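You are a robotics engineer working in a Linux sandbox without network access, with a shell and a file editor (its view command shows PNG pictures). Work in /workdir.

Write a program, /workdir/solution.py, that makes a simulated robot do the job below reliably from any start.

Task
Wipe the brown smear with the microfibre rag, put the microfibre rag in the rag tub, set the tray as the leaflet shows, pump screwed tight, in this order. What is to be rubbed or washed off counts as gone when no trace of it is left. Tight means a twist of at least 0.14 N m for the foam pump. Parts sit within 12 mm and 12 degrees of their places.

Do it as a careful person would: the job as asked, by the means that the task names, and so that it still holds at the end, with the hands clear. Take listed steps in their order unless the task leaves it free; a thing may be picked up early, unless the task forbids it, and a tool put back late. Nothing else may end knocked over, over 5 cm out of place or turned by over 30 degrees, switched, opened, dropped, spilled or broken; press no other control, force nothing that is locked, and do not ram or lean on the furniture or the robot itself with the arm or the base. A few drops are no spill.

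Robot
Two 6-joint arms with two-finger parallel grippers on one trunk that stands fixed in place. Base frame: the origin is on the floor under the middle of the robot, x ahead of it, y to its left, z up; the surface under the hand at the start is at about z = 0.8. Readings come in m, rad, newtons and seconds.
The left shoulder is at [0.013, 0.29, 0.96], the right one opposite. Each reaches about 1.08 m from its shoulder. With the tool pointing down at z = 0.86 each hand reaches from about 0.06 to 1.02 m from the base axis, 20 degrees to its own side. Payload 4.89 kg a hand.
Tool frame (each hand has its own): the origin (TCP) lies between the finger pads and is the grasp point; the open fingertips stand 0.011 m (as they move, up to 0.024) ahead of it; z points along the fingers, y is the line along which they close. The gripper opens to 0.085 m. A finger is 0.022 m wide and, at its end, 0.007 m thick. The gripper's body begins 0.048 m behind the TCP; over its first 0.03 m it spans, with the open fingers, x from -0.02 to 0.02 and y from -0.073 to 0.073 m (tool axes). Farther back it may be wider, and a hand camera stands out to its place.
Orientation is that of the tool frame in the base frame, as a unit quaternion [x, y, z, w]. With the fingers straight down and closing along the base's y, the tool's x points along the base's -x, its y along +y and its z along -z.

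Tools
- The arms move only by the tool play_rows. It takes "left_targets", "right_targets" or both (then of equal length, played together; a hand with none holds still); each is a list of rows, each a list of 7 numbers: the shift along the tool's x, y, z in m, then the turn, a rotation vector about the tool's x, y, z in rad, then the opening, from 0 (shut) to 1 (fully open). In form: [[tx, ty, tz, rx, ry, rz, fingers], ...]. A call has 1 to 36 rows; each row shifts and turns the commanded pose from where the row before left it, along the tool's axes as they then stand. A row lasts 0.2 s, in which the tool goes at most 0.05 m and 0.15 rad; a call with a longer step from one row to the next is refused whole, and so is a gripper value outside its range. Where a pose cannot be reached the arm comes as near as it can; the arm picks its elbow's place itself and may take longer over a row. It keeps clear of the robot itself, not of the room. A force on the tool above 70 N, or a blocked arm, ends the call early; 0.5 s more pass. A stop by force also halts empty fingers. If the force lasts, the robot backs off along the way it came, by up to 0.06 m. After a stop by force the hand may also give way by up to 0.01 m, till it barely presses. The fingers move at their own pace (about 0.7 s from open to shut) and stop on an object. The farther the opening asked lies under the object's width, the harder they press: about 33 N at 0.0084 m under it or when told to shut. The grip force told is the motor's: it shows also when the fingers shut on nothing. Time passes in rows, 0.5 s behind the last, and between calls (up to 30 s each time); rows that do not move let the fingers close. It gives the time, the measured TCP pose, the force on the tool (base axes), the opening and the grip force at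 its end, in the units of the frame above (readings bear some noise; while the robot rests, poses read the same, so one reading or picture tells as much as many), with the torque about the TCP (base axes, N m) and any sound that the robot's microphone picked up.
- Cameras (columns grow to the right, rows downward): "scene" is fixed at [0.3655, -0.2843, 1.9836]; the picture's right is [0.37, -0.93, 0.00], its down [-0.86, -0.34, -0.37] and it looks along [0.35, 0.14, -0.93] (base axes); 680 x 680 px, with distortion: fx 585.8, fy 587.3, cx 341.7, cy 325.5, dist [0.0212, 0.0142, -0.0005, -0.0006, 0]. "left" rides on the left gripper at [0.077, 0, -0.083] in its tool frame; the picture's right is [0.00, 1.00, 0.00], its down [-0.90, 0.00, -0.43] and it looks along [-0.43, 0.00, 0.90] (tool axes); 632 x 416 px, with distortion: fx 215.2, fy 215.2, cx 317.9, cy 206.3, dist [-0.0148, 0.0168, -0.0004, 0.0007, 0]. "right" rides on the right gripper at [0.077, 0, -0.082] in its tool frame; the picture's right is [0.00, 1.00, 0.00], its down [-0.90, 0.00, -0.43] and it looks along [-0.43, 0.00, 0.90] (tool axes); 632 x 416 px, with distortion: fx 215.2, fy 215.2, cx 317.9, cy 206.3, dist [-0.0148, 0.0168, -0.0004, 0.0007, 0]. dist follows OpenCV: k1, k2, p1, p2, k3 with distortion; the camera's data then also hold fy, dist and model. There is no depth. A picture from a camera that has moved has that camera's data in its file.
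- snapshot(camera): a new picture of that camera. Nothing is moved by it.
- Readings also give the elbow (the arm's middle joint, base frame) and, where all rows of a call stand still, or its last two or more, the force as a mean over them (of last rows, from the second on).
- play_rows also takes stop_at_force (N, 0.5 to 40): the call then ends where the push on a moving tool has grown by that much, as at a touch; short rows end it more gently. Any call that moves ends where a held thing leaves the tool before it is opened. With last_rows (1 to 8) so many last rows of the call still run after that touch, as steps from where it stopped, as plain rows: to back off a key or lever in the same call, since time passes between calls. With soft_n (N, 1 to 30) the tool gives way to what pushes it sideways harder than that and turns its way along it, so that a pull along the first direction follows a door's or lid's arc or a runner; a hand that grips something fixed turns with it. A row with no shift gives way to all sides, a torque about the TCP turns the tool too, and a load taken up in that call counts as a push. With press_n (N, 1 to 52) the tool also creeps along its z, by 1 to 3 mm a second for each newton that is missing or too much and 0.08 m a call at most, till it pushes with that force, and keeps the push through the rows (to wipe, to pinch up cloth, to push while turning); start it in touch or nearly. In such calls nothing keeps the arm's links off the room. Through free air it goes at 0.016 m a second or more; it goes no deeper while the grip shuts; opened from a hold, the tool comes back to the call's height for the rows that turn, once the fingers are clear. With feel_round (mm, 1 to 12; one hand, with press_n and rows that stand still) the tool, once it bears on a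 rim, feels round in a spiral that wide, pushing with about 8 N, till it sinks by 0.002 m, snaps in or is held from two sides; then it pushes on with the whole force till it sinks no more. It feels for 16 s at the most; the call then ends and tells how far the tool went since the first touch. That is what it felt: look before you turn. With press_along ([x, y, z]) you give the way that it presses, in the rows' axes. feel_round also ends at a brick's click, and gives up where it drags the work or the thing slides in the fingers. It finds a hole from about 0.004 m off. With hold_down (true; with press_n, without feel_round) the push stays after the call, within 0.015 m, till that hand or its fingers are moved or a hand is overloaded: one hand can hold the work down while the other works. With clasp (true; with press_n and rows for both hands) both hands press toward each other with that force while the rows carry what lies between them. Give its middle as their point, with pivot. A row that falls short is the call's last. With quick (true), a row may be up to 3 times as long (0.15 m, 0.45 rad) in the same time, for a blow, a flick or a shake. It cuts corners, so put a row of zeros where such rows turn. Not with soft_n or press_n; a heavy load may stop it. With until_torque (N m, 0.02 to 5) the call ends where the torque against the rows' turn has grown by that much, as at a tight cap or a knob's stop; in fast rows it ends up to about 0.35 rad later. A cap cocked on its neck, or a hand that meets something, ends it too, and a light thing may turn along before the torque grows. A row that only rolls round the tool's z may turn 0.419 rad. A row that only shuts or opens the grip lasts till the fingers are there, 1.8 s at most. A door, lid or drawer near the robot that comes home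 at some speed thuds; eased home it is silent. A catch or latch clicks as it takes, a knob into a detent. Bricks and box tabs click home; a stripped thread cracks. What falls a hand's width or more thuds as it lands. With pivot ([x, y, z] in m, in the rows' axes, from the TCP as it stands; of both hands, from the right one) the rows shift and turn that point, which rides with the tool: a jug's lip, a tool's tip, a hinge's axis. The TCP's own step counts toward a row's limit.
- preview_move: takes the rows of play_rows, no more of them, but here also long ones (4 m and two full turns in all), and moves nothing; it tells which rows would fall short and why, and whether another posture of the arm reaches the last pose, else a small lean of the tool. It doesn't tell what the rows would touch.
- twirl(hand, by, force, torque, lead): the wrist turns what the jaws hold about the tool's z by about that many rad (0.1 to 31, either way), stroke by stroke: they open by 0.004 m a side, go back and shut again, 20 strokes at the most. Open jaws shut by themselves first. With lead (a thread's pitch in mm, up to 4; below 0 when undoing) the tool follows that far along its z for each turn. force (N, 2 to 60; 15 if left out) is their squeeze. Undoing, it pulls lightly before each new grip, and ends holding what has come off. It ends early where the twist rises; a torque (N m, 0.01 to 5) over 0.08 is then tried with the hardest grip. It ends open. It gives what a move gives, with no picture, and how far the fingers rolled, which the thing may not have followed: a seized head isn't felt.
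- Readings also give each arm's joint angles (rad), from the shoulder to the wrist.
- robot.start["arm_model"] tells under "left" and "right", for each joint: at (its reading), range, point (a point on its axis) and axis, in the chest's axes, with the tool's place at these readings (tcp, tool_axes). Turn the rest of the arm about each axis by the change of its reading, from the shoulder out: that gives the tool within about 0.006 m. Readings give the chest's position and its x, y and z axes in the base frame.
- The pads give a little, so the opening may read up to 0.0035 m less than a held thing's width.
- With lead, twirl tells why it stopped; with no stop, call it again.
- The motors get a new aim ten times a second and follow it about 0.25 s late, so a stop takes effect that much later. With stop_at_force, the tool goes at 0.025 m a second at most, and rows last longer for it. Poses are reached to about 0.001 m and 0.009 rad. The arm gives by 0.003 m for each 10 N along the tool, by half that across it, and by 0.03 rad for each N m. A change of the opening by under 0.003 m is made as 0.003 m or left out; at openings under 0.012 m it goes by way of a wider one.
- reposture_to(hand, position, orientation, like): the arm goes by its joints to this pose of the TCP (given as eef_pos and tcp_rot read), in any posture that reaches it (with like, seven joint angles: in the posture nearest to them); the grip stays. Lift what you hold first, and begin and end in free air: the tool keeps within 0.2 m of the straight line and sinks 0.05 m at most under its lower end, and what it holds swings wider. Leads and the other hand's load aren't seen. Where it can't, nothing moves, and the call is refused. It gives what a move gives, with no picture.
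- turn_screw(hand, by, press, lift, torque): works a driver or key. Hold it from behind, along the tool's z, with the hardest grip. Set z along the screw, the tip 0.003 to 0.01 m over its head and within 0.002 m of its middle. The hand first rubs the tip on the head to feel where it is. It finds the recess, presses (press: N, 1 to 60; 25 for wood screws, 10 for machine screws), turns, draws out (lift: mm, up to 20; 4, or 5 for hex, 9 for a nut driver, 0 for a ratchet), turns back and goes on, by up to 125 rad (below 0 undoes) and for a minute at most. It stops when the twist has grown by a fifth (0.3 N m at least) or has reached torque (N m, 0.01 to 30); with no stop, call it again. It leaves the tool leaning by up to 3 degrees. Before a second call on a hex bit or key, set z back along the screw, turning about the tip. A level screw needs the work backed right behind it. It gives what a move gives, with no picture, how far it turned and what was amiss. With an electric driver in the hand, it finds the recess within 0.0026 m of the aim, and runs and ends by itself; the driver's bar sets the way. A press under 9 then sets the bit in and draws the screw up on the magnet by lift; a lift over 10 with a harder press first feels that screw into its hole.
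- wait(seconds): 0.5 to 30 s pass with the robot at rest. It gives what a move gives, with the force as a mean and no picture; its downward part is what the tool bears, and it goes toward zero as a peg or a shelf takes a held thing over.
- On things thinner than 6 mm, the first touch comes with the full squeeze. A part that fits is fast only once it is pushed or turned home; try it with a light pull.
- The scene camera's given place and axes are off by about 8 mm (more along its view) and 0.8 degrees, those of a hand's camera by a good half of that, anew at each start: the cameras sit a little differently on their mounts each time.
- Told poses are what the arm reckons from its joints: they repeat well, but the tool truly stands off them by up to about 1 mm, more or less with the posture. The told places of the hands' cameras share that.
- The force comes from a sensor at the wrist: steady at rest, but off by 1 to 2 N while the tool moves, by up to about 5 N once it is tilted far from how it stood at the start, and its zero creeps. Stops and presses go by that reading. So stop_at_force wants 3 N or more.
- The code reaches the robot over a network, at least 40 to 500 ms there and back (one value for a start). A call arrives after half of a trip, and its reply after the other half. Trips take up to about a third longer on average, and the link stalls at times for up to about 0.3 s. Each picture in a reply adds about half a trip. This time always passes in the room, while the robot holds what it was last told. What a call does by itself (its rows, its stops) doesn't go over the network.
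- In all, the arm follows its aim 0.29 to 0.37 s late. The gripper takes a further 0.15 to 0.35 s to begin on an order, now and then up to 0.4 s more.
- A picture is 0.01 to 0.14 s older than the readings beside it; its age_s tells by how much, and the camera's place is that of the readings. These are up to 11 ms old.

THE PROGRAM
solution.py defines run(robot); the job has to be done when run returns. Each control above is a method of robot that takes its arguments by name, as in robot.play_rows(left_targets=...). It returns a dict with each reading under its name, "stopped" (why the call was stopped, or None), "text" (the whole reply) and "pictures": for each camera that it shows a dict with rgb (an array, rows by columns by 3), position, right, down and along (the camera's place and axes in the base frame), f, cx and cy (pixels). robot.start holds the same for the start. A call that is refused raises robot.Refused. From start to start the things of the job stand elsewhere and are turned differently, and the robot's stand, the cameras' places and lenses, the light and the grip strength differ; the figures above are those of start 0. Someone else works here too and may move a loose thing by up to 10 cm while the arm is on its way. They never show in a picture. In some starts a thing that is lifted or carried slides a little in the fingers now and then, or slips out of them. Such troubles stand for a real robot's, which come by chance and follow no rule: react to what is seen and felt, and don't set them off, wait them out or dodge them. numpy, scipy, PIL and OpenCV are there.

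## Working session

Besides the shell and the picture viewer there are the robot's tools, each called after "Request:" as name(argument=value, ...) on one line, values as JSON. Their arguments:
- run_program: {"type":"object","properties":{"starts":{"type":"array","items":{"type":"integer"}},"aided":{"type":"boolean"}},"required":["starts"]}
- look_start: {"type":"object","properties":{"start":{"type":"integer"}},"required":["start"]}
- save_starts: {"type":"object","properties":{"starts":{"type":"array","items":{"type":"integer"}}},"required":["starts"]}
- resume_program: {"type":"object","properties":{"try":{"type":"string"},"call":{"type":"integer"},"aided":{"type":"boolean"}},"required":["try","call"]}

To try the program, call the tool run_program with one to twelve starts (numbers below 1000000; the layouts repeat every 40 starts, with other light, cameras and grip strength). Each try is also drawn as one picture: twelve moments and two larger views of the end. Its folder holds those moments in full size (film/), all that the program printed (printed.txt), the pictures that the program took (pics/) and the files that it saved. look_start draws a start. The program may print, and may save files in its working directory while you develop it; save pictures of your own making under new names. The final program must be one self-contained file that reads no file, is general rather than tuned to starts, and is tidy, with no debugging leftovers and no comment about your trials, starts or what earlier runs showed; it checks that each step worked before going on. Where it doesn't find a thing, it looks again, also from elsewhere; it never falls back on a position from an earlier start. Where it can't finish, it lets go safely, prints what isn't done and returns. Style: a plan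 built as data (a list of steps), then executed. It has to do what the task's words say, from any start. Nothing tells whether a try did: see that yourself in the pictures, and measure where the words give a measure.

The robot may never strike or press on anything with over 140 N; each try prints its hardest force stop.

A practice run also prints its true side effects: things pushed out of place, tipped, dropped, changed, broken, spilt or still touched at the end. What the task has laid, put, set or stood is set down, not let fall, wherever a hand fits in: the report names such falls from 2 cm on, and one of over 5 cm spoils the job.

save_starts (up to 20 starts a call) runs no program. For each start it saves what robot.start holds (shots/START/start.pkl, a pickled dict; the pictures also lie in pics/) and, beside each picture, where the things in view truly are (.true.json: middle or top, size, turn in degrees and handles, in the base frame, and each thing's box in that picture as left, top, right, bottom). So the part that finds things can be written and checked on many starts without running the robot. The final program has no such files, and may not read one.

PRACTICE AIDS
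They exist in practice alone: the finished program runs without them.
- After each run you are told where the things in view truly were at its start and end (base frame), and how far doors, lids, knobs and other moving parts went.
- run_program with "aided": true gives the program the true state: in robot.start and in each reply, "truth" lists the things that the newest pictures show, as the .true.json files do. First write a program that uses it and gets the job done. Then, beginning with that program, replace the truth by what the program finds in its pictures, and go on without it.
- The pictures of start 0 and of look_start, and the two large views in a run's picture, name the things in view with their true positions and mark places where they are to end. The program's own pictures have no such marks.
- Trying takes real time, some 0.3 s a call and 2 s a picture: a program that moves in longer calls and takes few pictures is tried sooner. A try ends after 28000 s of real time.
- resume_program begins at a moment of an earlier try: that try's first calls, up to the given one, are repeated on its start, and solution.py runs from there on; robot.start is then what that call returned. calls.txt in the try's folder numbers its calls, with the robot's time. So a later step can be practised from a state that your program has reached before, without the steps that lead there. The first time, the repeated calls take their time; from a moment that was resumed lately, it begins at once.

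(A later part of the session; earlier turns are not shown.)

```bash
cd /workdir && cat src/h_skills.py
```

```text
# ------------------------------------------------------------------ skills

HANGING_RAG = np.array([(0, 0, .04, .045)] + [(x, y, .075, .03) for x in (-.04, .04) for y in (-.025, .025)])
SWEEP = [np.array([x, y, COUNTER]) for x, y in (
    (.6, -.3), (.9, -.3), (.9, -.6), (.6, -.65), (.4, -.35), (.6, .1), (.9, .1), (.85, .35), (.5, .3))]
TOUCH, COSTLY, RELAY_COST = 4.0, 3.5, 1.5
DITHERS = 0.002 * np.array([(0, 0), (1, 0), (-1, 0), (0, 1), (0, -1), (1, 1), (-1, -1), (1, -1), (-1, 1)])


def near(first, second, distance, angle):
    step = inverse(first) @ second
    return norm(step[:3, 3]) < distance and norm(turn_of(step)) < angle


class Worker:
    """Looking, taking, carrying and setting down, each checked as it is done.

    One hand works at a time: `hand` holds the thing `held` in the pose `grip`, or the rag.
    """

    def __init__(self, robot, kinds):
        self.arms, self.scene = Arms(robot), Scene(kinds)
        self.planner = Planner(self.scene, self.arms)
        self.hand = self.held = self.grip = self.origin = None
        self.has_rag = False

    def carried(self, hand):
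        return [self.held, *self.held.riders] if self.held and hand == self.hand else []

    def after_move(self, stopped):
        """Keep track of what is held. Passes on why the move was stopped."""
        thing, slipped = self.held, "left the tool" in (stopped or "")
        if thing:
            thing.move_to(self.arms.tool(self.hand) @ self.grip)
            if slipped or not self.arms.grips(self.hand):
                thing.move_to(thing.model.grounded(thing.pose, COUNTER))
                thing.lost, self.held = True, None
                raise Setback(f"{thing} has slipped out of the fingers")
        if self.has_rag and (slipped or self.arms.width(self.hand) < 0.0012):
            self.has_rag = False
            raise Setback("the rag has slipped out of the fingers")
        return stopped

    def go(self, hand, *targets, **options):
        return self.after_move(self.arms.go(hand, *targets, **options))

    def travel(self, hand, end):
        """Take a hand, with what it holds, through free air to a pose."""
        carried = self.carried(hand)
        shells = [apply(inverse(self.arms.tool(hand)) @ thing.pose, thing.model.shell) for thing in carried]
        load = np.vstack([HANGING_RAG if self.has_rag and hand == self.hand else NO_LOAD]
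                         + [np.c_[shell, np.zeros(len(shell))] for shell in shells])
        if near(self.arms.tool(hand), end, 0.002, 0.02):
            return
        stopped = self.after_move(self.arms.follow(hand, self.planner.route(hand, end, load, carried)))
        if stopped or not near(self.arms.tool(hand), end, 0.015, 0.06):
            raise Setback(f"the {hand} hand did not get where it should ({stopped})")

    def make_way_for(self, hand):
        self.travel(other(hand), PARKED[other(hand)])

    def look(self, hand):
        view = self.arms.view(hand)
        self.scene.review(view, but=self.carried(self.hand))
        return view

    def inspect(self, target, sides=ANY_SIDE, pitch=0.15, distance=0.3, but=()):
        """Bring a free hand's camera to look at a point."""
        busy = self.held or self.has_rag
        hand, tool = self.planner.viewpoint([other(self.hand)] if busy else HANDS, target, sides, pitch, distance, but)
        if not busy:
            self.make_way_for(hand)
        self.travel(hand, tool)
        return self.look(hand)

    def find(self, thing):
        """Look for a thing from three sides where it was, or else all over the counter. Gives the last views."""
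        for spot in [None] * (thing.pose is not None) + SWEEP:
            thing.lost = True
            if spot is None or self.scene.locate(thing, [self.inspect(spot, pitch=0.3)], tumbled=True):
                views = [self.inspect(thing.middle, side, 0.5, 0.22, [thing]) for side in np.radians([180, 300, 60])]
                if self.scene.locate(thing, views, tumbled=True):
                    return views
        raise Setback(f"{thing} is nowhere to be seen")

    def read_label(self, thing):
        """Look at a labelled thing from the side till it is clear which way it faces."""
        for k in range(3):
            if not thing.model.label or not thing.upright or thing.lost or front_of(thing.votes)[1] < 0.06:
                return
            edges = heading(-thing.pose[:3, 0]) + np.array([-1, 1]) * (np.radians(thing.model.label[3]) + 0.5 * k)
            self.scene.track(thing, self.inspect(thing.middle, edges, 0.8, 0.2, [thing]))

    def approach(self, thing, transfer):
        """Stand off from a grasp and look. Says whether the thing is as the grasp was planned for."""
        hand, tool = transfer.hand, thing.pose @ transfer.grasp
        self.make_way_for(hand)
        self.arms.opening[hand] = self.planner.opening(hand, tool, transfer.width)
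        self.travel(hand, tool @ shift(z=-STAND_OFF))
        return self.scene.track(thing, self.look(hand)) and near(tool, thing.pose @ transfer.grasp, 0.008, 0.1)

    def close_on(self, hand, thing, tool, width, squeeze):
        """Advance from the stand-off and grip a thing, or back off again if it is not there."""
        self.arms.go(hand, tool @ shift(z=-STAND_OFF), tool @ shift(z=-0.065), pace=0.02)
        trouble = self.arms.go(hand, tool, pace=0.005, stop_at_force=TOUCH)
        opening = self.arms.opening[hand]
        if not trouble:
            self.arms.set_fingers(hand, width - squeeze)
            if self.arms.grips(hand) and abs(self.arms.width(hand) - width) < 0.005:
                return
            trouble = f"the fingers stand {self.arms.width(hand):.4f} m apart"
        self.withdraw(hand, opening)
        raise Setback(f"{thing} was not gripped: {trouble}")

    def withdraw(self, hand, opening):
        self.arms.set_fingers(hand, opening)
        self.arms.go(hand, self.arms.tool(hand) @ shift(z=-STAND_OFF), pace=0.025)

    def take(self, thing, transfer):
        hand = transfer.hand
        self.close_on(hand, thing, thing.pose @ transfer.grasp, transfer.width, GRASPS[thing.kind].squeeze)
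        self.hand, self.held, self.grip = hand, thing, inverse(transfer.grasp)
        self.origin = thing.pose
        for support in self.scene.known():
            support.riders = [rider for rider in support.riders if rider is not thing]
        self.go(hand, shift(z=LIFT) @ self.arms.tool(hand), pace=0.015)
        self.check_grip(self.look(hand))
        drawn = self.planner.way_out(hand, thing) @ self.arms.tool(hand)
        if not near(drawn, self.arms.tool(hand), 0.002, 0.02):
            self.go(hand, drawn, pace=0.01)

    def check_grip(self, *views):
        """Measure how the held thing sits in the fingers."""
        self.scene.track_in_hand(self.held, views)
        self.grip = inverse(views[0].tool) @ self.held.pose

    def side_views(self):
        """A view of the held thing by the other hand's camera, from about where the fingers point, if one can be had."""
        tool, views = self.arms.tool(self.hand), []
        sides = heading(np.multiply.outer([-1, 1], tool[:3, 1]) + tool[:3, 2])
        with suppress(NoWay):
            views.append(self.inspect(self.held.middle, sides, 1.0, 0.2, [self.held]))
        self.make_way_for(self.hand)
        return views

    def hover(self, goal):
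        """Bring the held thing over a goal as both are seen from there. Gives the pose it is to sink to."""
        hand, thing = self.hand, self.held
        for _ in range(4):
            place = self.planner.placement(hand, thing, goal)
            self.travel(hand, shift(z=goal.rise) @ goal.poses[place] @ inverse(self.grip))
            views = [self.look(hand)]
            if goal.support and thing.kind == "pump":
                views += self.side_views()
            self.check_grip(*views)
            if goal.support and not all([self.scene.track(goal.support, view) for view in views]):
                raise Setback(f"{goal.support} is not where it was")
            if near(shift(z=goal.rise) @ goal.poses[place], thing.pose, 0.01, 0.1):
                return goal.poses[place]
        raise Setback(f"{thing} does not stay still in the fingers")

    def lower(self, goal, where):
        """Lower the held thing till it bears, trying round its place if it catches. Says whether it is down."""
        hand, thing, tool = self.hand, self.held, where @ inverse(self.grip)
        hooked = thing.kind == "cover" and goal.support
        if hooked:
            first, *rest = self.planner.hooking(hand, thing, goal.support, where)
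            self.go(hand, first, pace=0.012)
            self.go(hand, *rest, pace=0.002, stop_at_force=2 * TOUCH)
            self.go(hand, shift(z=0.004) @ tool, pace=0.002, stop_at_force=TOUCH)
        else:
            self.go(hand, shift(z=goal.rise - 0.005) @ tool, shift(z=goal.sink + 0.008) @ tool, pace=0.012)
        for k, dither in enumerate(DITHERS if goal.sink and not hooked else DITHERS[:1]):
            height = thing.pose[2, 3] - where[2, 3] + 0.005
            if k:
                self.go(hand, shift(z=0.005) @ self.arms.tool(hand), shift(*dither, height) @ tool, pace=0.005)
            pace = 0.002 + max(height - 0.025, 0) / 40
            if not self.go(hand, shift(*dither, -0.014) @ tool, pace=pace, stop_at_force=TOUCH) and goal.support:
                print(f"nothing bears {thing} at its place")
                break
            if thing.pose[2, 3] - where[2, 3] < (0.006 if goal.sink else 0.012 if goal.support else 0.03):
                return True
            print(f"{thing} has caught {thing.pose[2, 3] - where[2, 3]:.3f} m above its place")
        self.go(hand, shift(z=goal.rise) @ tool, pace=0.015)
        return False

    def put(self, goal):
        """Set the held thing down at a goal, let go and see how it stands."""
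        hand, thing = self.hand, self.held
        for _ in range(3):
            where = self.hover(goal)
            if self.lower(goal, where):
                break
        else:
            raise Setback(f"{thing} will not go down into its place")
        thing.move_to(where)
        self.held = None
        if goal.support:
            goal.support.riders.append(thing)
        self.withdraw(hand, self.planner.opening(hand, self.arms.tool(hand), self.arms.width(hand)))
        self.scene.track(thing, self.look(hand))

    def bring(self, thing, goal):
        """Bring a thing to a goal, by way of a resting place where one grasp cannot do it."""
        for _ in range(8):
            for needed in (goal.support, thing):
                if needed and needed.lost:
                    self.find(needed)
            if goal.support and not goal.support.upright:
                raise Setback(f"{goal.support} has fallen over")
            self.read_label(thing)
            if goal.met_by(thing):
                return
            transfer = self.planner.transfer(thing, thing.pose, goal)
            if transfer.cost > COSTLY:
                relay = self.planner.relay(thing, goal)
                transfer = relay if relay.cost + RELAY_COST < transfer.cost else transfer
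            mover, transfer = (thing, transfer) if np.isfinite(transfer.cost) else self.obstacle_to(thing)
            if self.approach(mover, transfer):
                self.take(mover, transfer)
                self.put(transfer.goal)
        raise Setback(f"{thing} does not end up in its place")

    def obstacle_to(self, thing):
        """The nearest loose neighbour of a thing that cannot be gripped, and a transfer that puts it aside."""
        seated = [rider for support in self.scene.known() for rider in support.riders]
        for neighbour in sorted(self.scene.known([thing, *seated]), key=lambda rival: norm(rival.middle - thing.middle)):
            if neighbour.kind in GRASPS and norm(neighbour.middle - thing.middle) < 0.12:
                transfer = self.planner.transfer(neighbour, neighbour.pose, self.aside(neighbour, 2))
                if np.isfinite(transfer.cost):
                    return neighbour, transfer
        raise Setback(f"there is no way to grip {thing}")

    def aside(self, thing, count):
        """A goal on the free counter near a thing. One that is held may also lie as it was found."""
        rests = [*thing.rests, self.origin] if self.held and lean(self.origin) > 1.2 else thing.rests
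        return Goal(np.concatenate([self.planner.resting_poses(thing.model, np.array(rests), spot, 24 if self.held else 8)
                                    for spot in self.planner.free_spots(thing, thing.middle, count)]))

    def drag(self, thing, way):
        """Draw the tray or the tub over the counter, with the fingers inside its leading wall."""
        start, ahead = thing.middle, way / norm(way)
        points = thing.pose[:3, 3] + 0.034 * UP + np.arange(0, 0.2, 0.001)[:, None] * ahead
        gaps = thing.model.solids[0].distance(apply(inverse(thing.pose), points - 0.02 * UP))
        first, last = points[np.argmax(gaps < 0.028)], points[np.argmax(gaps < 0.011)] + way
        cost, turn, hand = min((self.planner.stance(hand, [first], 0.03, heading(way) + ENDS) + (hand,) for hand in HANDS),
                               key=lambda option: option[0])
        if np.isinf(cost):
            raise Setback(f"there is no way to reach into {thing}")
        self.make_way_for(hand)
        self.arms.opening[hand] = 0.03
        self.travel(hand, pose(first + 0.06 * UP) @ turn)
        if self.scene.track(thing, self.look(hand)) and norm(thing.middle - start) < 0.008:
            if not self.go(hand, pose(first) @ turn, pace=0.005, stop_at_force=TOUCH):
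                self.go(hand, pose(last) @ turn, pace=0.005, stop_at_force=15)
                thing.move_to(shift(*(way + self.arms.tool(hand)[:3, 3] - last)[:2]) @ thing.pose)
            self.go(hand, pose(0.1 * UP - 0.01 * ahead) @ self.arms.tool(hand), pace=0.02)
            self.scene.track(thing, self.look(hand))
        return thing.middle - start
```

```bash
cd /workdir && cat src/g_planning.py
```

```text
# ------------------------------------------------------------------ planning

STAND_OFF, LIFT, FINGER_ROOM = 0.085, 0.04, 0.0045
ANY_SIDE = np.radians(np.arange(0, 360, 15))
ENDS, SIDES = np.radians([0, 180]), np.radians([90, 270])
NO_LOAD = np.zeros((0, 4))
PARKED = {"left": shift(0.33, 0.25, 1.12) @ DOWN, "right": shift(0.36, -0.42, 1.12) @ DOWN}
PARKED_BALLS = {hand: Posture(hand, tool).balls(FULL_OPENING) for hand, tool in PARKED.items()}
# A cover is hooked over one side of the rim at a slant, drawn against it and levelled: its poses over its seat.
HOOKING = np.array([shift(0.027 + aside, 0, height) @ spin("y", slant) @ shift(-0.027) for aside, height, slant in (
    (.007, .021, .26), (.007, .01, .26), (-.002, .007, .26), (-.002, .0045, .26), (-.001, .0045, 0))])
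COLLAR_GRIP, COLLAR_WIDTH, COLLAR_OPENING = shift(z=0.124) @ DOWN, 0.0366, 0.052


class Setback(Exception):
    """Something went wrong that another try may mend."""


class NoWay(Setback):
    """A hand has no free way to where it should go, and has not moved."""


class Grasps:
    """The ways to grip a kind of thing, as tool poses in its frame.

    Each grip gives its width, the turns about z that it allows, the height of the fingers'
    lowest corner, how far they reach past the thing's axis, and a cost.
    """

    def __init__(self, kind, squeeze, *grips):
        self.squeeze, found = squeeze, []
        for width, turns, low, bite, cost in grips:
            turn, tilt = (a.ravel() for a in np.meshgrid(turns, np.radians(np.arange(-110, 111, 10))))
            height = low + bite * np.abs(np.cos(tilt)) + 0.011 * np.abs(np.sin(tilt))
            poses = shift(z=height) @ spin("z", turn) @ spin("y", tilt) @ DOWN @ shift(z=bite - fingertip(width))
            balls = apply(poses[:, None] @ shift(z=-np.linspace(0, 0.06, 7)), hand_balls(width + 2 * FINGER_ROOM))
            gaps = np.min([part.distance(balls.reshape(-1, 3)) for part in MODELS[kind].solids], axis=0)
            poses = poses[(gaps.reshape(balls.shape[:-1]) - BALL_RADII[:balls.shape[2]]).min((1, 2)) > 0.002]
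            found.append((poses, np.full(len(poses), width), np.full(len(poses), cost)))
        self.poses, self.widths, self.costs = (np.concatenate(column) for column in zip(*found))


GRASPS = {
    "bottle": Grasps("bottle", .012, (.054, ANY_SIDE, .064, .01, 0), (.054, ANY_SIDE, .04, .012, .1)),
    "pump": Grasps("pump", .012, (COLLAR_WIDTH, ANY_SIDE, .09, .009, 0), (COLLAR_WIDTH, ANY_SIDE, .093, .005, .8),
                   (.025, ANY_SIDE, .127, .006, 2.5), (.0314, ANY_SIDE, .143, .006, 3), (.0044, ANY_SIDE, .042, .004, 4)),
    "dish": Grasps("dish", .007, (.055, SIDES, .0035, .004, 0), (.078, ENDS, .0035, .004, .2)),
    "soap": Grasps("soap", .007, (.0376, SIDES, .0135, .003, 0), (.0596, ENDS, .0135, .003, .1)),
    "glass": Grasps("glass", .005, (.05, ANY_SIDE, .05, .012, 0)),
    "cover": Grasps("cover", .004, (.058, ANY_SIDE, .0035, .004, 0)),
    "block": Grasps("block", .009, (.042, SIDES, .005, .006, 0)),
    **dict.fromkeys(("orange", "blue", "pink"), Grasps(
        "pink", .009, (.027, ANY_SIDE, .042, .012, 0), (.027, ANY_SIDE, .04, .005, .3)))}
STEADYING = Grasps("bottle", .012, *((.054, ANY_SIDE, low, .012, 0) for low in (.024, .032, .042)))

Transfer = namedtuple("Transfer", "cost hand grasp width goal")
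NO_TRANSFER = Transfer(np.inf, None, None, None, None)


class Goal:
    """Where a thing is to go: any of some poses on a support or on the counter, `sink` deep within it."""

    def __init__(self, places, support=None, sink=0.0):
        self.places, self.support, self.sink, self.rise = places, support, sink, sink + 0.025

    @property
    def poses(self):
        return self.places if self.support is None else self.support.pose @ self.places

    def met_by(self, thing):
        misses = np.array([thing.model.error(thing.pose, where) for where in self.poses])
        angle = {"pump": 0.22, "bottle": 0.09}.get(thing.kind, 0.135)
        return not thing.lost and (misses < [0.007, angle]).all(1).any()


def gazing(target, yaw, pitch, distance):
    """Tool poses whose camera sees a point, clear of the fingers, along `yaw` and `pitch` from straight down."""
    eyes = pose(target) @ spin("z", yaw) @ spin("y", -pitch) @ shift(z=distance) @ DOWN
    return eyes @ spin("y", 0.22) @ shift(-0.077, 0, 0.083)


def strain(hand, *tools):
    """The cost of how near to its limits the arm comes in the given batches of poses."""
    ease = np.min([Posture(hand, batch).ease for batch in np.broadcast_arrays(*tools)], axis=0)
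    return np.where(ease > 0, 1.5 * (1 - ease) ** 2, np.inf)


def station_strain(hand, tools, rise):
    """The cost of gripping or letting go in these poses, of standing off from them and of rising."""
    slant = lean(tools @ DOWN)
    return (strain(hand, tools, tools @ shift(z=-STAND_OFF), shift(z=rise) @ tools)
            + np.where(slant < 1.45, 0.6 * slant * (1 + slant), np.inf) + 0.4 * (-tools[..., 2, 0]).clip(0))


def crowding(gaps, room=0.015):
    """The cost of gaps to obstacles (the last axis) that are less than `room`."""
    return np.where(gaps.min(-1) > 0.001, np.sum((1 - gaps / room).clip(0) ** 2, -1), np.inf)


def apart(balls, others):
    """How far each set of one arm's balls stays from all the given sets of the other's."""
    big = BALL_RADII > 0.02
    gaps = cdist(balls[..., big, :].reshape(-1, 3), others[..., big, :].reshape(-1, 3))
    gaps = (gaps - np.resize(BALL_RADII[big], gaps.shape[1])).min(1)
    return (gaps.reshape(balls[..., big, 0].shape) - BALL_RADII[big]).min(-1)


class Planner:
    """Chooses grasps, resting places, viewpoints and ways that keep clear of the scene."""

    def __init__(self, scene, arms):
        self.scene, self.arms = scene, arms

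    def gaps(self, hand, tools, width, but=()):
        """How far the arm would stay from the counter, the walls, each thing and, last, the other arm when parked."""
        balls = Posture(hand, tools).balls(width)
        return np.concatenate([self.scene.gaps(balls, 1.1 * BALL_RADII - 0.0007, but),
                               (apart(balls, PARKED_BALLS[other(hand)])[..., None] / 3 - 0.008).clip(max=FAR)], -1)

    def detour(self, hand, tools):
        """The cost of getting from where the hand is to these poses."""
        here = self.arms.tool(hand)
        return (0.15 * np.abs(Posture(hand, tools).roll - Posture(hand, here).roll)
                + norm(tools[..., :3, 3] - here[:3, 3]))

    def station_crowding(self, hand, tools, widths, rise, but, support=None):
        """The cost of what the hand comes near to at a grasp. It may come close to what the thing rests on."""
        rooms = [0.004, 0.015, 0.015, *(0.004 if thing in (support, self.scene["tray"]) else 0.015
                                        for thing in self.scene.known(but)), 0.015]
        opened = tools[:, None] @ shift(z=-np.array([0, 0.02, 0.05, STAND_OFF]))
        shut = shift(z=[0, rise / 2, rise]) @ tools[:, None]
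        widths = np.minimum(widths[:, None] + np.repeat([2 * FINGER_ROOM, 0], [4, 3]), FULL_OPENING)
        return 2 * crowding(self.gaps(hand, np.concatenate([opened, shut], 1), widths, but).min(1), np.array(rooms))

    def transfer(self, thing, start, goal):
        """The cheapest way to take a thing from a pose to a goal in a single grasp."""
        grasps, goals, best = GRASPS[thing.kind], goal.poses, NO_TRANSFER
        for hand in HANDS:
            picks = start @ grasps.poses
            first = grasps.costs + station_strain(hand, picks, LIFT) + 0.3 * self.detour(hand, picks)
            usable = np.flatnonzero(first < best.cost)
            places = goals[:, None] @ grasps.poses[usable]
            costs = first[usable] + station_strain(hand, places, goal.rise)
            costs += 0.05 * np.abs(Posture(hand, places).roll - Posture(hand, picks[usable]).roll)
            live = costs.min(0) < best.cost
            if not live.any():
                continue
            costs[:, live] += self.station_crowding(hand, picks[usable[live]], grasps.widths[usable[live]], LIFT, [thing])
            order = np.argsort(costs.ravel())
            for chunk in np.split(order, range(150, 1501, 150))[:-1]:
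                place, k = np.unravel_index(chunk[costs.ravel()[chunk] < best.cost], costs.shape)
                if len(k):
                    widths = grasps.widths[usable[k]]
                    totals = costs[place, k] + self.station_crowding(
                        hand, places[place, k], widths, goal.rise, [thing, *thing.riders], goal.support)
                    n = totals.argmin()
                    if totals[n] < best.cost:
                        best = Transfer(totals[n], hand, grasps.poses[usable[k[n]]], widths[n], goal)
        return best

    def placement(self, hand, thing, goal):
        """Which of a goal's poses the held thing is best brought to. The pump is held out to the other hand."""
        tools = shift(z=0.003) @ goal.poses @ inverse(thing.pose) @ self.arms.tool(hand)
        widths = np.full(len(tools), self.arms.width(hand))
        costs = (station_strain(hand, tools, goal.rise) + self.detour(hand, tools)
                 + self.station_crowding(hand, tools, widths, goal.rise, [thing, *thing.riders], goal.support))
        if thing.kind == "pump" and goal.support:
            costs += 2 * (0.3 + SIDE[hand] * tools[:, 1, 2]).clip(0)
        if np.isinf(costs.min()) and (goal.support or len(costs) > 1):
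            raise Setback(f"{thing} cannot be set down there as it is held")
        return costs.argmin()

    def way_out(self, hand, thing):
        """The shift that draws a lifted thing out from under what overhangs it. Mostly none is needed."""
        shares = np.linspace(0, 1, 13)[:, None]
        if self.scene.gaps(apply(pose(0.06 * shares * UP) @ thing.pose, thing.model.shell), 0.0, [thing]).min() > 0.002:
            return np.eye(4)
        draws = np.multiply.outer([0, 0.06, 0.09, 0.12], SPOKES[::2]).reshape(-1, 1, 3)
        moves = pose(np.concatenate([draws * shares, draws + 0.06 * shares * UP], 1))
        tools = moves @ self.arms.tool(hand)
        gaps = np.concatenate([self.scene.gaps(apply(moves @ thing.pose, thing.model.shell), 0.0, [thing]),
                               self.gaps(hand, tools, self.arms.width(hand), [thing])], -1)
        costs = np.sum((1 - gaps / 0.012).clip(0) ** 4, (1, 2)) + strain(hand, tools).max(1) + norm(draws[:, 0])
        return pose(draws[costs.argmin(), 0])

    def hooking(self, hand, cover, glass, seat):
        """The tool's poses for hooking the held cover over a glass, from the side that suits the arm best."""
        sides = spin("z", ANY_SIDE[::2])[:, None]
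        tools = seat @ sides @ HOOKING @ inverse(sides) @ inverse(cover.pose) @ self.arms.tool(hand)
        costs = (strain(hand, tools).max(1) + lean(tools[:, 0] @ DOWN)
                 + crowding(self.gaps(hand, tools, self.arms.width(hand), [cover, glass]).min(1)))
        return tools[costs.argmin()]

    def free_spots(self, thing, towards, count):
        """Roomy points of the counter near a given one, well away from the smear and from each other."""
        spots = GRID[::8, ::8].reshape(-1, 2)
        spots = spots[self.scene.on_counter(spots, thing.model.reach + 0.03) & (spots[:, 0] > 0.4)]
        size = thing.model.reach if thing.kind in ("pump", "block") or not thing.upright else 0.03
        room = self.scene.gaps(np.c_[spots, np.full(len(spots), COUNTER + 0.02)][:, None], size + 0.04, [thing])
        costs = norm(spots - towards[:2]) + 0.5 * crowding(room[:, 1:] + 0.025, 0.06).clip(max=20)
        costs += 9.0 * (cdist(spots, self.scene.smear[::10]) < RAG_SWEEP + size + 0.01).any(1)
        for _ in range(count):
            spot = spots[costs.argmin()]
            costs += norm(spots - spot) < 0.12
            yield spot

    def resting_poses(self, model, rests, spot, turns):
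        """Poses of a thing on a spot of the counter, in each of some ways to rest, turned all round."""
        poses = (spin("z", np.linspace(0, 2 * np.pi, turns, endpoint=False))[:, None] @ rests).reshape(-1, 4, 4)
        return model.grounded(pose(np.r_[spot, 0] - model.middle(poses)) @ poses, COUNTER)

    def relay(self, thing, goal):
        """The cheapest transfer to a resting place from which the goal can be reached, costed with that."""
        best = NO_TRANSFER
        for spot in self.free_spots(thing, (thing.middle + 2 * goal.poses[0, :3, 3]) / 3 * [0.7, 1, 1], 2):
            for rest in self.resting_poses(thing.model, thing.rests, spot, 8 if thing.model.symmetry else 1):
                first = self.transfer(thing, thing.pose, Goal(rest[None]))
                if first.cost < best.cost:
                    cost = first.cost + self.transfer(thing, rest, goal).cost
                    best = first._replace(cost=cost) if cost < best.cost else best
        return best

    def opening(self, hand, tool, width):
        """The opening with which the fingers best keep clear of a thing and its neighbours."""
        widths = np.minimum(width + 2 * np.linspace(0.013, FINGER_ROOM, 5), FULL_OPENING)
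        tools = np.broadcast_to(tool @ shift(z=-np.array([0, 0.02, 0.05])), (5, 3, 4, 4))
        return widths[np.argmin(np.sum((1 - self.gaps(hand, tools, widths[:, None]).min(1) / 0.012).clip(0) ** 2, -1))]

    def stance(self, hand, points, width, yaws=ANY_SIDE):
        """The cost and the orientation, leaning as little as may be, that best bring the tool to all the points."""
        yaw, tilt, side = (a.ravel() for a in np.meshgrid(yaws, np.radians([0, 8, 16, 24, 32]), ANY_SIDE[::3]))
        turns = pose(turn=tilt[:, None] * SPOKES[(side / ROUND[1]).round().astype(int)]) @ spin("z", yaw) @ DOWN
        tools = pose(points) @ turns[:, None]
        costs = (strain(hand, tools, shift(z=0.16) @ tools).max(1) + 4 * tilt ** 2 + 12 * turns[:, 2, 1] ** 2
                 + crowding(self.gaps(hand, tools, width)[..., 1:].min(1), 0.03) + self.detour(hand, tools[:, 0]))
        return costs.min(), turns[costs.argmin()]

    def steadying(self, bottle):
        """The cost, the hand and the tool pose that best steady a bottle while the other hand screws the pump on."""
        def profile(balls):
            return np.stack([norm(balls[..., :2] - bottle[:2, 3]), balls[..., 2]], -1).reshape(-1, 2)

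        but, options = [self.scene["bottle"], self.scene["pump"]], []
        above = bottle @ shift(z=0.017) @ spin("z", ANY_SIDE[::2]) @ COLLAR_GRIP
        swept = apply(shift(z=[0, 0.015, 0.03, 0.05]) @ above[0], hand_balls(COLLAR_OPENING))
        radii = BALL_RADII[:swept.shape[1]]
        for hand in HANDS:
            driver, tools = other(hand), bottle @ STEADYING.poses
            costs = (station_strain(hand, tools, 0.0) + strain(driver, above, shift(z=STAND_OFF - 0.01) @ above).min()
                     + crowding(self.gaps(driver, above, COLLAR_OPENING, but).min(0))
                     + self.station_crowding(hand, tools, STEADYING.widths, 0.0, but))
            balls = Posture(hand, tools).balls(0.054)
            between_arms = apart(balls, Posture(driver, above).balls(COLLAR_OPENING))
            between_hands = (cdist(profile(balls), profile(swept)) - np.tile(radii, len(swept))).min(1)
            between_hands = (between_hands.reshape(len(tools), -1) - BALL_RADII).min(1)
            costs += 3 * crowding(np.c_[between_arms - 0.02, 3 * between_hands - 0.01], 0.05)
            options.append((costs.min(), hand, tools[costs.argmin()]))
        return min(options, key=lambda option: option[0])

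    def viewpoint(self, hands, target, sides, pitch, distance, but=()):
        """A hand and a tool pose whose camera sees a point from about one of the given sides and this pitch."""
        side, slope, far, flip = (a.ravel() for a in np.meshgrid(
            ANY_SIDE, pitch + np.array([-0.17, 0, 0.17]), distance + np.array([0, 0.06, 0.12]), ENDS))
        tools = gazing(target, side + np.pi - flip, slope * np.cos(flip), far)
        eyes = apply(tools, np.array([[0.077, 0, -0.083]]))
        sight = target + (eyes - target) * np.linspace(0.05, 0.6, 12)[:, None]
        costs = (np.abs(wrap(side[:, None] - sides)).min(1) ** 2 + 4 * (slope - pitch) ** 2 + 4 * (far - distance)
                 + 2.0 * (self.scene.gaps(sight, 0.004, but)[:, 3:].min(-1) < 0))
        options = []
        for hand in hands:
            totals = (costs + strain(hand, tools) + self.detour(hand, tools)
                      + crowding(self.gaps(hand, tools, FULL_OPENING) - 0.012, 0.025))
            if len(hands) == 1:
                totals += crowding(apart(Posture(hand, tools).balls(FULL_OPENING), self.arms.balls(other(hand)))[:, None] - 0.05, 0.05)
            options.append((totals.min(), hand, tools[totals.argmin()]))
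        cost, hand, tool = min(options, key=lambda option: option[0])
        if np.isinf(cost):
            raise NoWay("no camera can be brought there")
        return hand, tool

    def ways(self, hand, start, end, count):
        """Random ways that rise, cross in a bow while the tool turns, and sink."""
        low = min(start[2, 3], end[2, 3])
        height = low + np.where(np.arange(count) < 16, 0.02 * np.arange(count), RANDOM.uniform(0, 0.3, count))
        wild = np.arange(count)[:, None] >= 16
        share = np.linspace(0, 1, 25)
        places = start[:3, 3] + share[:, None] * (end - start)[:3, 3] + np.zeros((count, 1, 3))
        places[..., :2] += (4 * share * (1 - share))[:, None] * (wild * RANDOM.normal(size=(count, 2)) * 0.09)[:, None]
        places[..., 2] = height[:, None].clip(start[2, 3]) * (1 - share) + height[:, None].clip(end[2, 3]) * share
        *_, z, w = Rotation.from_matrix((end @ inverse(start))[:3, :3]).as_quat()
        unrolled = Posture(hand, start).roll - Posture(hand, end).roll
        yaw = unrolled + wrap(2 * np.arctan2(z, w) - unrolled)
        tilt = turn_of(inverse(start) @ spin("z", -yaw) @ end)
        pauses = wild * RANDOM.random((2, count, 1)) * np.array([0.4, 0.75])[:, None, None]
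        yawed, tilted = ((share - pauses * RANDOM.random(pauses.shape)) / (1 - pauses)).clip(0, 1)
        crossing = spin("z", yawed * yaw) @ start @ pose(turn=tilted[..., None] * tilt)
        crossing[..., :3, 3] = places
        legs = np.linspace(0, 1, 4, endpoint=False)[:, None, None]
        return np.concatenate([start + legs * (crossing[:, :1] - start), crossing,
                               end + legs[::-1] * (crossing[:, -1:] - end)], 1)

    def route(self, hand, end, load=NO_LOAD, but=()):
        """Poses, one row apart, that take the tool and its load (balls in its frame) clear of all to a pose."""
        start, width = self.arms.tool(hand), max(self.arms.opening[hand], min(self.arms.width(hand), FULL_OPENING))
        radii = np.r_[BALL_RADII, load[:, 3]]
        for count in (50, 200, 200, 200):
            ways = self.ways(hand, start, end, count)
            posture = Posture(hand, ways)
            balls = posture.balls(width)
            gaps = np.concatenate([self.scene.gaps(np.concatenate([balls, apply(ways, load[:, :3])], -2), radii, but),
                                   apart(balls, self.arms.balls(other(hand)))[..., None] / 2 - 0.012], -1)
            least = np.minimum(gaps[:, :1], gaps[:, -1:]).clip(max=0.012) - 0.003
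            free = ((gaps > least).all((1, 2)) & (posture.ease > posture.ease[0, 0].clip(max=0) - 0.1).all(1)
                    & (np.abs(np.diff(posture.roll)) < 1.5).all(1))
            lengths = norm(np.diff(ways[..., :3, 3], axis=1)) + 0.1 * np.abs(np.diff(posture.roll))
            heights = ways[:, 1:, 2, 3] - COUNTER
            burden = (1 + 60 * np.sum((1 - gaps[:, 1:] / 0.033).clip(0) ** 2, -1) + (1 - posture.ease[:, 1:]) ** 2
                      + (20 * (heights - heights.min()) if len(load) else 40 * (0.14 - heights).clip(0)))
            costs = np.where(free, np.sum(lengths * burden, 1), np.inf)
            if free.any():
                way = ways[costs.argmin()]
                legs = [paced(leg, pace)[1:] for leg, pace in ((way[:5], 0.022), (way[4:-4], ROW_SHIFT), (way[-5:], 0.022))
                        if not np.allclose(leg[0], leg[-1], atol=1e-4)]
                return np.concatenate([way[:1], *legs])
        raise NoWay(f"no free way for the {hand} hand")
```

```bash
cd /workdir && cat src/f_scene.py; cat src/e_arms.py
```

```text
# ------------------------------------------------------------------ the scene

FAR, RAG_SWEEP = 0.04, 0.08
DOUBTFUL, CONVINCING, SMEAR_FITS = 0.0, 0.3, 0.45
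HEAD = 0.152 * UP
SLIDING, WIDE_REACHES = freedom([0.008, 0.008, 0], [0, 0, 0.18]), (10, 7, 5, 3, 2, 2)
GRID_STEP = 0.003
GRID = np.stack([*np.meshgrid(np.arange(0.15, 1.4, GRID_STEP), np.arange(-1.05, 0.85, GRID_STEP), indexing="ij")], -1)


class Thing:
    """A thing of the job: where it is believed to be, and what is known of its label.

    It is `lost` when a picture has shown that it is no longer there.
    """

    def __init__(self, name, kind):
        self.name, self.kind, self.model = name, kind, MODELS[kind]
        self.pose, self.lost = None, True
        self.riders = []
        self.reaches = WIDE_REACHES if self.model.reach > 0.1 else (5, 3, 2, 2)
        self.votes = np.zeros(len(ROUND))

    def __str__(self):
        return "the " + self.name

    @property
    def middle(self):
        return self.model.middle(self.pose)

    @property
    def upright(self):
        return lean(self.pose) < 0.35

    @property
    def rests(self):
        """The ways in which it may be set down: upright if it is, or else in any way that it can lie."""
        return self.model.rests[1:] if self.kind == "pump" else self.model.rests[:1 if self.upright else None]

    def move_to(self, where):
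        """Believe the thing, with all that rides on it, to have been moved to a new pose."""
        for rider in self.riders:
            rider.move_to(where @ inverse(self.pose) @ rider.pose)
        self.pose, self.lost = where, False

    def play(self, views=1):
        """The motions by which the believed pose may be wrong.

        Things slide and turn where they rest. A cover may sit cocked on its glass.
        The pump may lie anyhow, but that takes two views to tell.
        """
        if self.kind == "cover" and self.pose[2, 3] > COUNTER + 0.04:
            return freedom(0.003, [0.15, 0.15, 0])
        if self.kind == "pump" and views > 1:
            return freedom(0.004, [0.1, 0.1, 0], self.pose[:3, :3])
        turns = self.model.symmetry > 1 or self.model.reach > 0.1 or not self.upright
        return freedom([0.004, 0.004, 0], [0, 0, turns * min(0.15, 0.006 / self.model.reach)])

    def find_front(self, evidence):
        """Add what the views show of the label or nozzle to what was seen before, and turn the pose to it."""
        if not self.model.label and self.kind != "pump":
            return
        for entry in evidence:
            votes = (label_votes if self.model.label else nozzle_votes)(entry, self.pose)
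            self.votes = self.votes + votes * (0.2 / norm(entry.view.eye - self.middle)) ** 2
        turn = front_of(self.votes)[0] - np.pi
        self.pose, self.votes = self.pose @ spin("z", turn), np.roll(self.votes, -round(turn / ROUND[1]))


class Scene:
    """All that is known of the counter and the things on it."""

    def __init__(self, kinds):
        self.things = {name: Thing(name, kind) for name, kind in kinds.items()}
        self.low, self.high = np.array([0.2, -1.0]), np.array([1.2, 0.8])
        self.smear = np.zeros((0, 2))

    def __getitem__(self, name):
        return self.things[name]

    def known(self, but=()):
        return [thing for thing in self.things.values() if thing.pose is not None and thing not in but]

    def on_counter(self, points, inset=0.0):
        x, y = points[..., 0], points[..., 1]
        return (x > self.low[0] + inset) & (x < self.high[0] - inset) & (y > self.low[1] + inset) & (y < self.high[1] - inset)

    def gaps(self, centres, radii, but=()):
        """For each set of balls, how far it stays from the counter, the walls and each thing."""
        found = [centres[..., 2] - COUNTER, self.high[0] - centres[..., 0], self.high[1] - centres[..., 1]]
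        found = [(gap - radii).min(-1) for gap in found]
        for thing in self.known(but):
            gap = np.broadcast_to(radii + FAR, centres.shape[:-1]).copy()
            near = norm(centres - thing.middle) < thing.model.reach + gap
            local = apply(inverse(thing.pose), centres[near])
            gap[near] = np.min([part.distance(local) for part in thing.model.solids], axis=0)
            found.append((gap - radii).min(-1))
        return np.stack(found, -1).clip(max=FAR)

    def plan_view(self, views, picture, level=COUNTER, but=None):
        """The mean over the views of `picture(view)` at the grid's points, where it is seen."""
        points = np.concatenate([GRID, np.full(GRID.shape[:2] + (1,), level)], -1)
        screens = [] if but is None else [(part, thing.pose) for thing in self.known(but) for part in thing.model.solids]
        total, weight = 0.0, 1e-3
        for view in views:
            pixels = view.project(points)
            seen = sampled((~(view.unseen | covered(view, screens, 3))).astype(np.float32), pixels) > 0.99
            seen = seen / norm(points - view.eye) ** 3
            total, weight = total + seen * sampled(picture(view), pixels), weight + seen
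        return total / weight, weight > 0.1

    def patch_of(self, views, paints, level, but):
        """The grid's points in the largest patch that has these paints."""
        chance = self.plan_view(views, lambda view: view.chance(paints), level, but)[0]
        inside = (chance > 0.4) & self.on_counter(GRID, 0.02)
        inside = cv2.morphologyEx(inside.astype(np.uint8), cv2.MORPH_OPEN, np.ones((3, 3)))
        count, patches = cv2.connectedComponents(cv2.dilate(inside, np.ones((5, 5))))
        sizes = np.bincount(patches[inside > 0], minlength=count + 1)
        return GRID[(patches == sizes.argmax()) & (inside > 0)]

    def locate_smear(self, views):
        """Lay the smear's outline where the counter is darker within it than round it. Gives how well it fits."""
        dark, seen = self.plan_view(views, lambda view: view.shade.clip(0, 0.4) * view.chance(GROUND), but=())
        shape = cv2.fillConvexPoly(np.zeros((81, 81), np.float32), (SMEAR_OUTLINE[:, ::-1] / GRID_STEP + 40.5).astype(np.int32), 1)
        rim = cv2.dilate(shape, np.ones((13, 13))) - shape
        fit = cv2.filter2D((dark / 0.2 - 1) * (seen & self.on_counter(GRID, 0.04)), -1, shape / shape.sum() - rim / rim.sum())
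        centre = GRID.reshape(-1, 2)[fit.argmax()]
        if fit.max() > SMEAR_FITS:
            self.smear = centre + (np.argwhere(shape) - 40) * GRID_STEP
        return fit.max()

    def traces(self, view):
        """The points on and round the smear's place that look darker than the counter next to them."""
        shade = view.shade.clip(0)
        spots = cv2.morphologyEx(shade, cv2.MORPH_TOPHAT, np.ones((35, 35))) > 0.11
        spots &= ~(view.unseen | covered(view, [(part, thing.pose) for thing in self.known() for part in thing.model.solids], 5))
        spots = cv2.morphologyEx(spots.astype(np.uint8), cv2.MORPH_OPEN, np.ones((2, 3)))
        points = view.on_level(view.camera.pixels[spots > 0], COUNTER)[:, :2]
        return points[cdist(points, self.smear[::3]).min(1) < 0.008]

    def measure_counter(self, views):
        """Find the counter's four edges; walls stand at the far one and the left one."""
        rises = np.zeros((2,) + GRID.shape[:2])
        for view in views:
            light, seen = self.plan_view([view], lambda view: view.light)
            seen = cv2.erode(seen.astype(np.uint8), np.ones((5, 5)))
            rises += seen * np.clip(np.gradient(blurred(light, 1.0)), -0.04, 0.04)
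        for axis, places, splits in ((0, GRID[:, 0, 0], (0.5, 1.0)), (1, GRID[0, :, 1], (-0.6, 0.45))):
            rise = rises[axis].sum(1 - axis)
            self.low[axis] = places[np.argmax(rise * (places < splits[0]))]
            self.high[axis] = places[np.argmin(rise * (places > splits[1]))]

    def agreement(self, thing, view):
        """How well a view from near and above bears out the believed pose, and how much of the thing it would show."""
        pixel, sight = view.project(thing.middle), view.eye - thing.middle
        if norm(sight) > min(0.5, 2 * sight[2]) or np.any((pixel < 0) | (pixel > view.camera.shape[::-1])):
            return 0.0, 0.0
        return np.ravel(scores(self.evidence(thing, [view], thing.pose), thing.pose[None]))

    def review(self, view, but=()):
        """Check the things of the job against a new view, and follow those that were moved."""
        for thing in self.known([*but, self["stand"], self["leaflet"]]):
            score, sight = self.agreement(thing, view)
            if sight > 0.6 and (thing.lost or score < DOUBTFUL
                                and backing(self.evidence(thing, [view], thing.pose), thing.pose) < UNBACKED):
                self.track(thing, view)

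    def locate(self, thing, views, tumbled=False):
        """Search the views for a thing, also where it was, and say whether it is found."""
        where, score = self.search(thing, views, tumbled=tumbled)
        hinted = bool(score > CONVINCING / 2)
        starts = [where] * hinted + [thing.pose] * (thing.pose is not None)
        if starts:
            thing.move_to(starts[0])
            evidence = self.evidence(thing, views, thing.pose)
            where, backed = best_fit(evidence, starts, thing.play(len(views)), thing.reaches)
            found = score > CONVINCING or backed > (UNBACKED if hinted else WELL_BACKED)
            thing.move_to(where if found else starts[-1])
            thing.lost, thing.votes = not found, np.zeros(len(ROUND))
            thing.find_front(evidence)
        return not thing.lost

    def evidence(self, thing, views, where=None):
        """The views' evidence of a thing, less what other things would hide of it in a pose, or else anywhere."""
        def hides(part, place, eye):
            return where is None or (norm((place @ part.middle)[:3, 3] - eye) < norm(thing.model.middle(where) - eye)
                                     and apply(place, part.corners)[:, 2].max() > thing.model.middle(where)[2])

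        parts = [(part, rival.pose) for rival in self.known([thing, self["tray"]]) if not rival.lost
                 for part in rival.model.solids]
        found = []
        for view in views:
            masked = covered(view, [entry for entry in parts if hides(*entry, view.eye)])
            if thing.kind in ("pump", "bottle"):
                masked &= view.chance([thing.model.key]) < 0.5
            if where is None:
                masked |= ~self.on_counter(view.on_level(view.camera.pixels, COUNTER))
            found.append(Evidence(view, thing.model, masked, 0.3 * (where is None)))
        return found

    def plausible(self, thing, poses):
        """Whether the thing would be on the counter in these poses, and not inside another."""
        middles = thing.model.middle(poses)
        if thing.name == "leaflet":
            return self.on_counter(middles) & (poses[:, 0, 0] > 0.85) & (poses[:, 0, 3] > self["tray"].middle[0])
        return self.on_counter(middles) & (self.gaps(middles[:, None], 0.005, [thing, self["tray"]]).min(-1) > 0)

    def search(self, thing, views, within=np.inf, tumbled=False):
        """Look for a thing in the views, within a distance of where it was. Gives its pose and score."""
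        model, evidence = thing.model, self.evidence(thing, views)
        tumbled |= thing.name == "pump"

        def allowed(poses):
            near = thing.pose is None or norm((model.middle(poses) - thing.middle)[:, :2]) < within
            return self.plausible(thing, poses) & near

        rests = model.rests if tumbled else model.rests[:1]
        poses = np.concatenate([proposals(entry, rests, COUNTER, 3000 // len(views)) for entry in evidence])
        poses = poses[allowed(poses)]
        if not len(poses):
            return None, -1.0
        size = 0.004 + 0.08 * model.reach
        where = climb(evidence, poses[::1 + len(poses) // 800], freedom([size, size, 0], [0, 0, 0.3]), allowed)
        tray = self["tray"]
        if thing is not tray and norm((model.middle(where) - tray.middle)[:2]) < 0.14:
            where = shift(z=TRAY_FLOOR) @ where
        if thing.name == "stand":
            where = best_fit(evidence, where @ spin("z", ROUND[:90:9]), SLIDING, WIDE_REACHES)[0]
        elif thing is tray:
            where = marks_aligned(views, where)
        elif thing.name != "pump" and lean(where) > 0.35:
            turned = nudged(where, [0, 0, 0, 0, 0, np.pi], model.centre)
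            starts = [start @ shift(z=along) for along in (0, -0.012, 0.012, -0.024, 0.024) for start in (where, turned)]
            where = best_fit(self.evidence(thing, views, where), starts, SLIDING, WIDE_REACHES)[0]
        elif thing.name == "pump" and len(views) > 1:
            head = where[:3, :3] @ HEAD + where[:3, 3]
            heads = head + np.multiply.outer(np.linspace(-0.03, 0.1, 14), views[-1].eye - head)[:, None]
            turns = Rotation.random(150, rng=RANDOM).as_rotvec()
            poses = np.concatenate([[where], (pose(heads, turns) @ pose(-HEAD)).reshape(-1, 4, 4)])
            where = climb(evidence, poses, freedom(0.005, 0.2), lambda p: model.lowest(p) > COUNTER - 0.004, 9)
        return where, scores(evidence, where[None])[0][0]

    def track(self, thing, view):
        """Follow a thing that should be about where it was, and say whether it is still known."""
        evidence, start = self.evidence(thing, [view], thing.pose), thing.pose
        if scores(evidence, start[None])[1] < 0.15 or (thing.lost and thing.kind == "pump"):
            return not thing.lost

        def starts():
            yield start
            yield climb(evidence, start[None].repeat(6, 0), 2 * thing.play())
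            where, score = self.search(thing, [view], within=0.14)
            if score > CONVINCING:
                yield where

        where, backed = best_fit(evidence, starts(), thing.play(), thing.reaches, 0.2 * (not thing.lost))
        moved = norm(thing.model.middle(where) - thing.middle)
        thing.lost = backed < (WELL_BACKED if thing.lost or moved > 0.012 else UNBACKED)
        if not thing.lost:
            if moved > 0.012:
                print(f"{thing} is {moved:.3f} m from where it was")
                thing.move_to(where)
                thing.lost, thing.votes = thing.kind == "pump", np.zeros(len(ROUND))
            thing.pose = where
            thing.find_front(evidence)
        return not thing.lost

    def track_in_hand(self, thing, views):
        """Measure how a held thing sits. It is only taken to have slid or turned where that fits clearly better.

        The first view is that of the hand which holds it.
        """
        evidence, tool, reaches = [Evidence(view, thing.model) for view in views], views[0].tool, (6, 4, 3, 2)
        where, backed = best_fit(evidence, [thing.pose], freedom([0.0015, 0.0015, 0], 0), reaches)
        slides = RANDOM.normal(size=(24, 6)) @ freedom([0.006, 0, 0.006], [0, 0.15, 0], tool[:3, :3]).T
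        slides *= np.linspace(0, 1.5, len(slides))[:, None]
        starts = nudged(thing.pose, slides, apply(inverse(thing.pose), tool[None, :3, 3])[0])
        askew = 0.005 if len(views) == 1 else 0.02
        play = freedom([0.002, 0.0006, 0.002], [askew, 0.03, askew], tool[:3, :3])
        slid, better = best_fit(evidence, starts, play, reaches, 0.2)
        if max(backed, better) > UNBACKED:
            thing.move_to(slid if better > backed + 0.07 * (thing.kind != "pump") else where)
            thing.find_front(evidence)


# ------------------------------------------------------------------ arms

SIDE = {"left": 1.0, "right": -1.0}
UPPER_ARM, FOREARM, WRIST_ASIDE, WRIST_AHEAD, HAND_LENGTH = 0.425, 0.392, 0.134, 0.1, 0.2421
FULL_OPENING, ROLL_LIMIT = 0.085, 3.0
ROW_SHIFT, ROW_TURN, MOST_ROWS = 0.045, 0.14, 36
DOWN = spin("y", np.pi)

# Balls that fill the hand: x, y, z, radius, and the share of a fingertip's place that they add.
FINGER_BALLS = np.array(
    [(x, .004, z, .0045, 1) for x in (-.0068, 0, .0068) for z in (-.0042, -.012, -.02)]
    + [(x * side, y, z, r, share) for side in (-1, 1) for x, y, z, r, share in (
        (.004, .008, -.03, .008, 1), (.004, .016, -.048, .014, 1), (.012, .01, -.058, .009, .5),
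        (.004, .041, -.061, .014, .5))]
    + [(0, .027, -.069, .022, 0), (0, .053, -.069, .022, 0)])
BODY_BALLS = np.array([(0, 0, -.069, .022), (.082, 0, -.094, .027), (.05, 0, -.11, .022), (0, 0, -.1, .043),
                       (0, 0, -.145, .043), (0, 0, -.19, .043), (0, 0, -HAND_LENGTH, .058)])
ARM_RADII = np.repeat([0.062, 0.055, 0.055, 0.05], [4, 7, 2, 1])
BALL_RADII = np.concatenate([FINGER_BALLS[:, 3], FINGER_BALLS[:, 3], BODY_BALLS[:, 3], ARM_RADII])
IN_OWN_PICTURE = slice(2 * len(FINGER_BALLS) + 1)


def other(hand):
    return HANDS[1 - HANDS.index(hand)]


def fingertip(width):
    """How far ahead of the TCP the fingers end at this opening."""
    return np.sqrt(0.0575 ** 2 - (width / 2 - 0.0057) ** 2) - 0.033


def hand_balls(width):
    """The centres of the hand's balls in the tool's frame."""
    tip = np.stack(np.broadcast_arrays(0.0, width / 2, fingertip(width)), -1)
    finger = FINGER_BALLS[:, :3] + FINGER_BALLS[:, 4:] * tip[..., None, :]
    body = np.broadcast_to(BODY_BALLS[:, :3], finger.shape[:-2] + (len(BODY_BALLS), 3))
    return np.concatenate([finger, finger * [1, -1, 1], body], -2)


class Posture:
    """How an arm stands, elbow up, for each of a batch of tool poses.

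    `ease` is below 0 where the arm cannot take the pose, and 1 where it is far from all limits.
    """

    def __init__(self, hand, tools):
        self.side, self.tools = SIDE[hand], tools
        self.shoulder = np.array([0.06, 0.42 * self.side, 0.96])
        self.wrist = tools[..., :3, 3] - HAND_LENGTH * tools[..., :3, 2]
        flat = norm((self.wrist - self.shoulder)[..., :2]).clip(0.15)
        pan = heading(self.wrist - self.shoulder) + self.side * np.arcsin(WRIST_ASIDE / flat)
        self.ahead = np.stack([np.cos(pan), np.sin(pan), 0 * pan], -1)
        self.aside = np.cross(UP, self.ahead)
        sideways = np.einsum("...i,...ij->...j", self.aside, tools[..., :3, :3])
        self.pitch = np.arctan2(-np.sum(self.ahead * tools[..., :3, 2], -1), -tools[..., 2, 2])
        self.roll = np.arctan2(sideways[..., 0], sideways[..., 1])
        self.out = np.sqrt(flat ** 2 - WRIST_ASIDE ** 2) - WRIST_AHEAD * np.cos(self.pitch)
        self.rise = self.wrist[..., 2] - self.shoulder[2] + WRIST_AHEAD * np.sin(self.pitch)
        self.span = np.hypot(self.out, self.rise)
        self.ease = np.minimum.reduce([
            (0.811 - self.span) / 0.03, (flat - 0.25) / 0.05, (ROLL_LIMIT - np.abs(self.roll)) / 0.3,
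            (0.95 - np.abs(sideways[..., 2])) / 0.1, (1.5 - np.abs(self.pitch)) / 0.2,
            (1.4 - np.abs(pan)) / 0.2, (self.wrist[..., 0] - 0.22) / 0.05]).clip(max=1)

    def balls(self, width):
        """The centres of the balls that fill the hand and the arm."""
        cosine = (self.span ** 2 + UPPER_ARM ** 2 - FOREARM ** 2) / (2 * UPPER_ARM * self.span)
        slope = (np.arctan2(self.rise, self.out) + np.arccos(cosine.clip(-1, 1)))[..., None]
        elbow = self.shoulder + UPPER_ARM * (np.cos(slope) * self.ahead + np.sin(slope) * UP)
        end = self.shoulder + self.out[..., None] * self.ahead + self.rise[..., None] * UP
        inward = -self.side * WRIST_ASIDE * self.aside
        arm = ([self.shoulder + inward + (elbow - self.shoulder) * k / 4 for k in range(1, 5)]
               + [elbow + (end - elbow) * k / 6 for k in range(7)]
               + [end + inward / 2, end + inward, (end + inward + self.wrist) / 2])
        return np.concatenate([apply(self.tools, hand_balls(width)), np.stack(arm, -2)], -2)


def paced(way, pace=ROW_SHIFT):
    """Poses along a way, one row apart, from its first to its last."""
    cost = np.r_[0, np.cumsum(np.maximum(norm(np.diff(way[:, :3, 3], axis=0)) / pace,
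                                         norm(turn_of(inverse(way[:-1]) @ way[1:])) / ROW_TURN) + 1e-6)]
    places = np.interp(np.linspace(0, cost[-1], int(cost[-1]) + 2), cost, np.arange(len(way)))
    legs = places.astype(int).clip(max=len(way) - 2)
    return np.array([between(way[k], way[k + 1], [place - k])[0] for k, place in zip(legs, places)])


class Arms:
    """The robot's controls, in terms of poses, with its latest readings."""

    def __init__(self, robot):
        self.robot, self.readings = robot, dict(robot.start)
        self.opening = {hand: min(self.width(hand), FULL_OPENING) for hand in HANDS}
        self.cameras = {}

    def tool(self, hand):
        return pose(self.readings[hand + "_eef_pos"], Rotation.from_quat(self.readings[hand + "_tcp_rot"]).as_rotvec())

    def width(self, hand):
        return self.readings[hand + "_width"]

    def grips(self, hand):
        """Whether something keeps the fingers from the opening that they were asked for."""
        return self.width(hand) > self.opening[hand] + 0.0015

    def torque(self, hand):
        return np.array(self.readings[hand + "_ft_torque"])

    def balls(self, hand):
        return Posture(hand, self.tool(hand)).balls(np.clip(self.width(hand), 0, FULL_OPENING))

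    def follow(self, hand, poses, **options):
        """Play the rows that lead from each pose to the next. Gives why they were stopped, or None."""
        steps = inverse(poses[:-1]) @ poses[1:]
        rows = np.c_[steps[:, :3, 3], turn_of(steps), np.full(len(steps), self.opening[hand] / FULL_OPENING)]
        for k in range(0, len(rows), MOST_ROWS):
            self.readings.update(self.robot.play_rows(**{hand + "_targets": rows[k:k + MOST_ROWS].tolist()}, **options))
            if self.readings["stopped"]:
                return self.readings["stopped"]
        return None

    def go(self, hand, *targets, pace=ROW_SHIFT, **options):
        """Move in straight lines through the target poses."""
        ends = [self.tool(hand), *targets]
        legs = [paced(np.array(pair), pace)[1:] for pair in zip(ends, targets)]
        return self.follow(hand, np.concatenate([ends[:1], *legs]), **options)

    def set_fingers(self, hand, width, rows=1, **options):
        self.opening[hand] = float(np.clip(width, 0.0, FULL_OPENING))
        return self.follow(hand, np.array([np.eye(4)] * (rows + 1)), **options)

    def view(self, hand):
        """Take a picture, in which what the robot hides counts as unseen."""
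        self.readings.update(self.robot.snapshot(camera=hand))
        picture, tool = self.readings["pictures"][hand], self.tool(hand)
        if hand not in self.cameras:
            self.cameras[hand] = Camera(picture, tool)
        return View(self.cameras[hand], picture, tool, np.vstack([
            np.c_[self.balls(hand), BALL_RADII][IN_OWN_PICTURE],
            np.c_[self.balls(other(hand)), BALL_RADII + 0.005]]))
```

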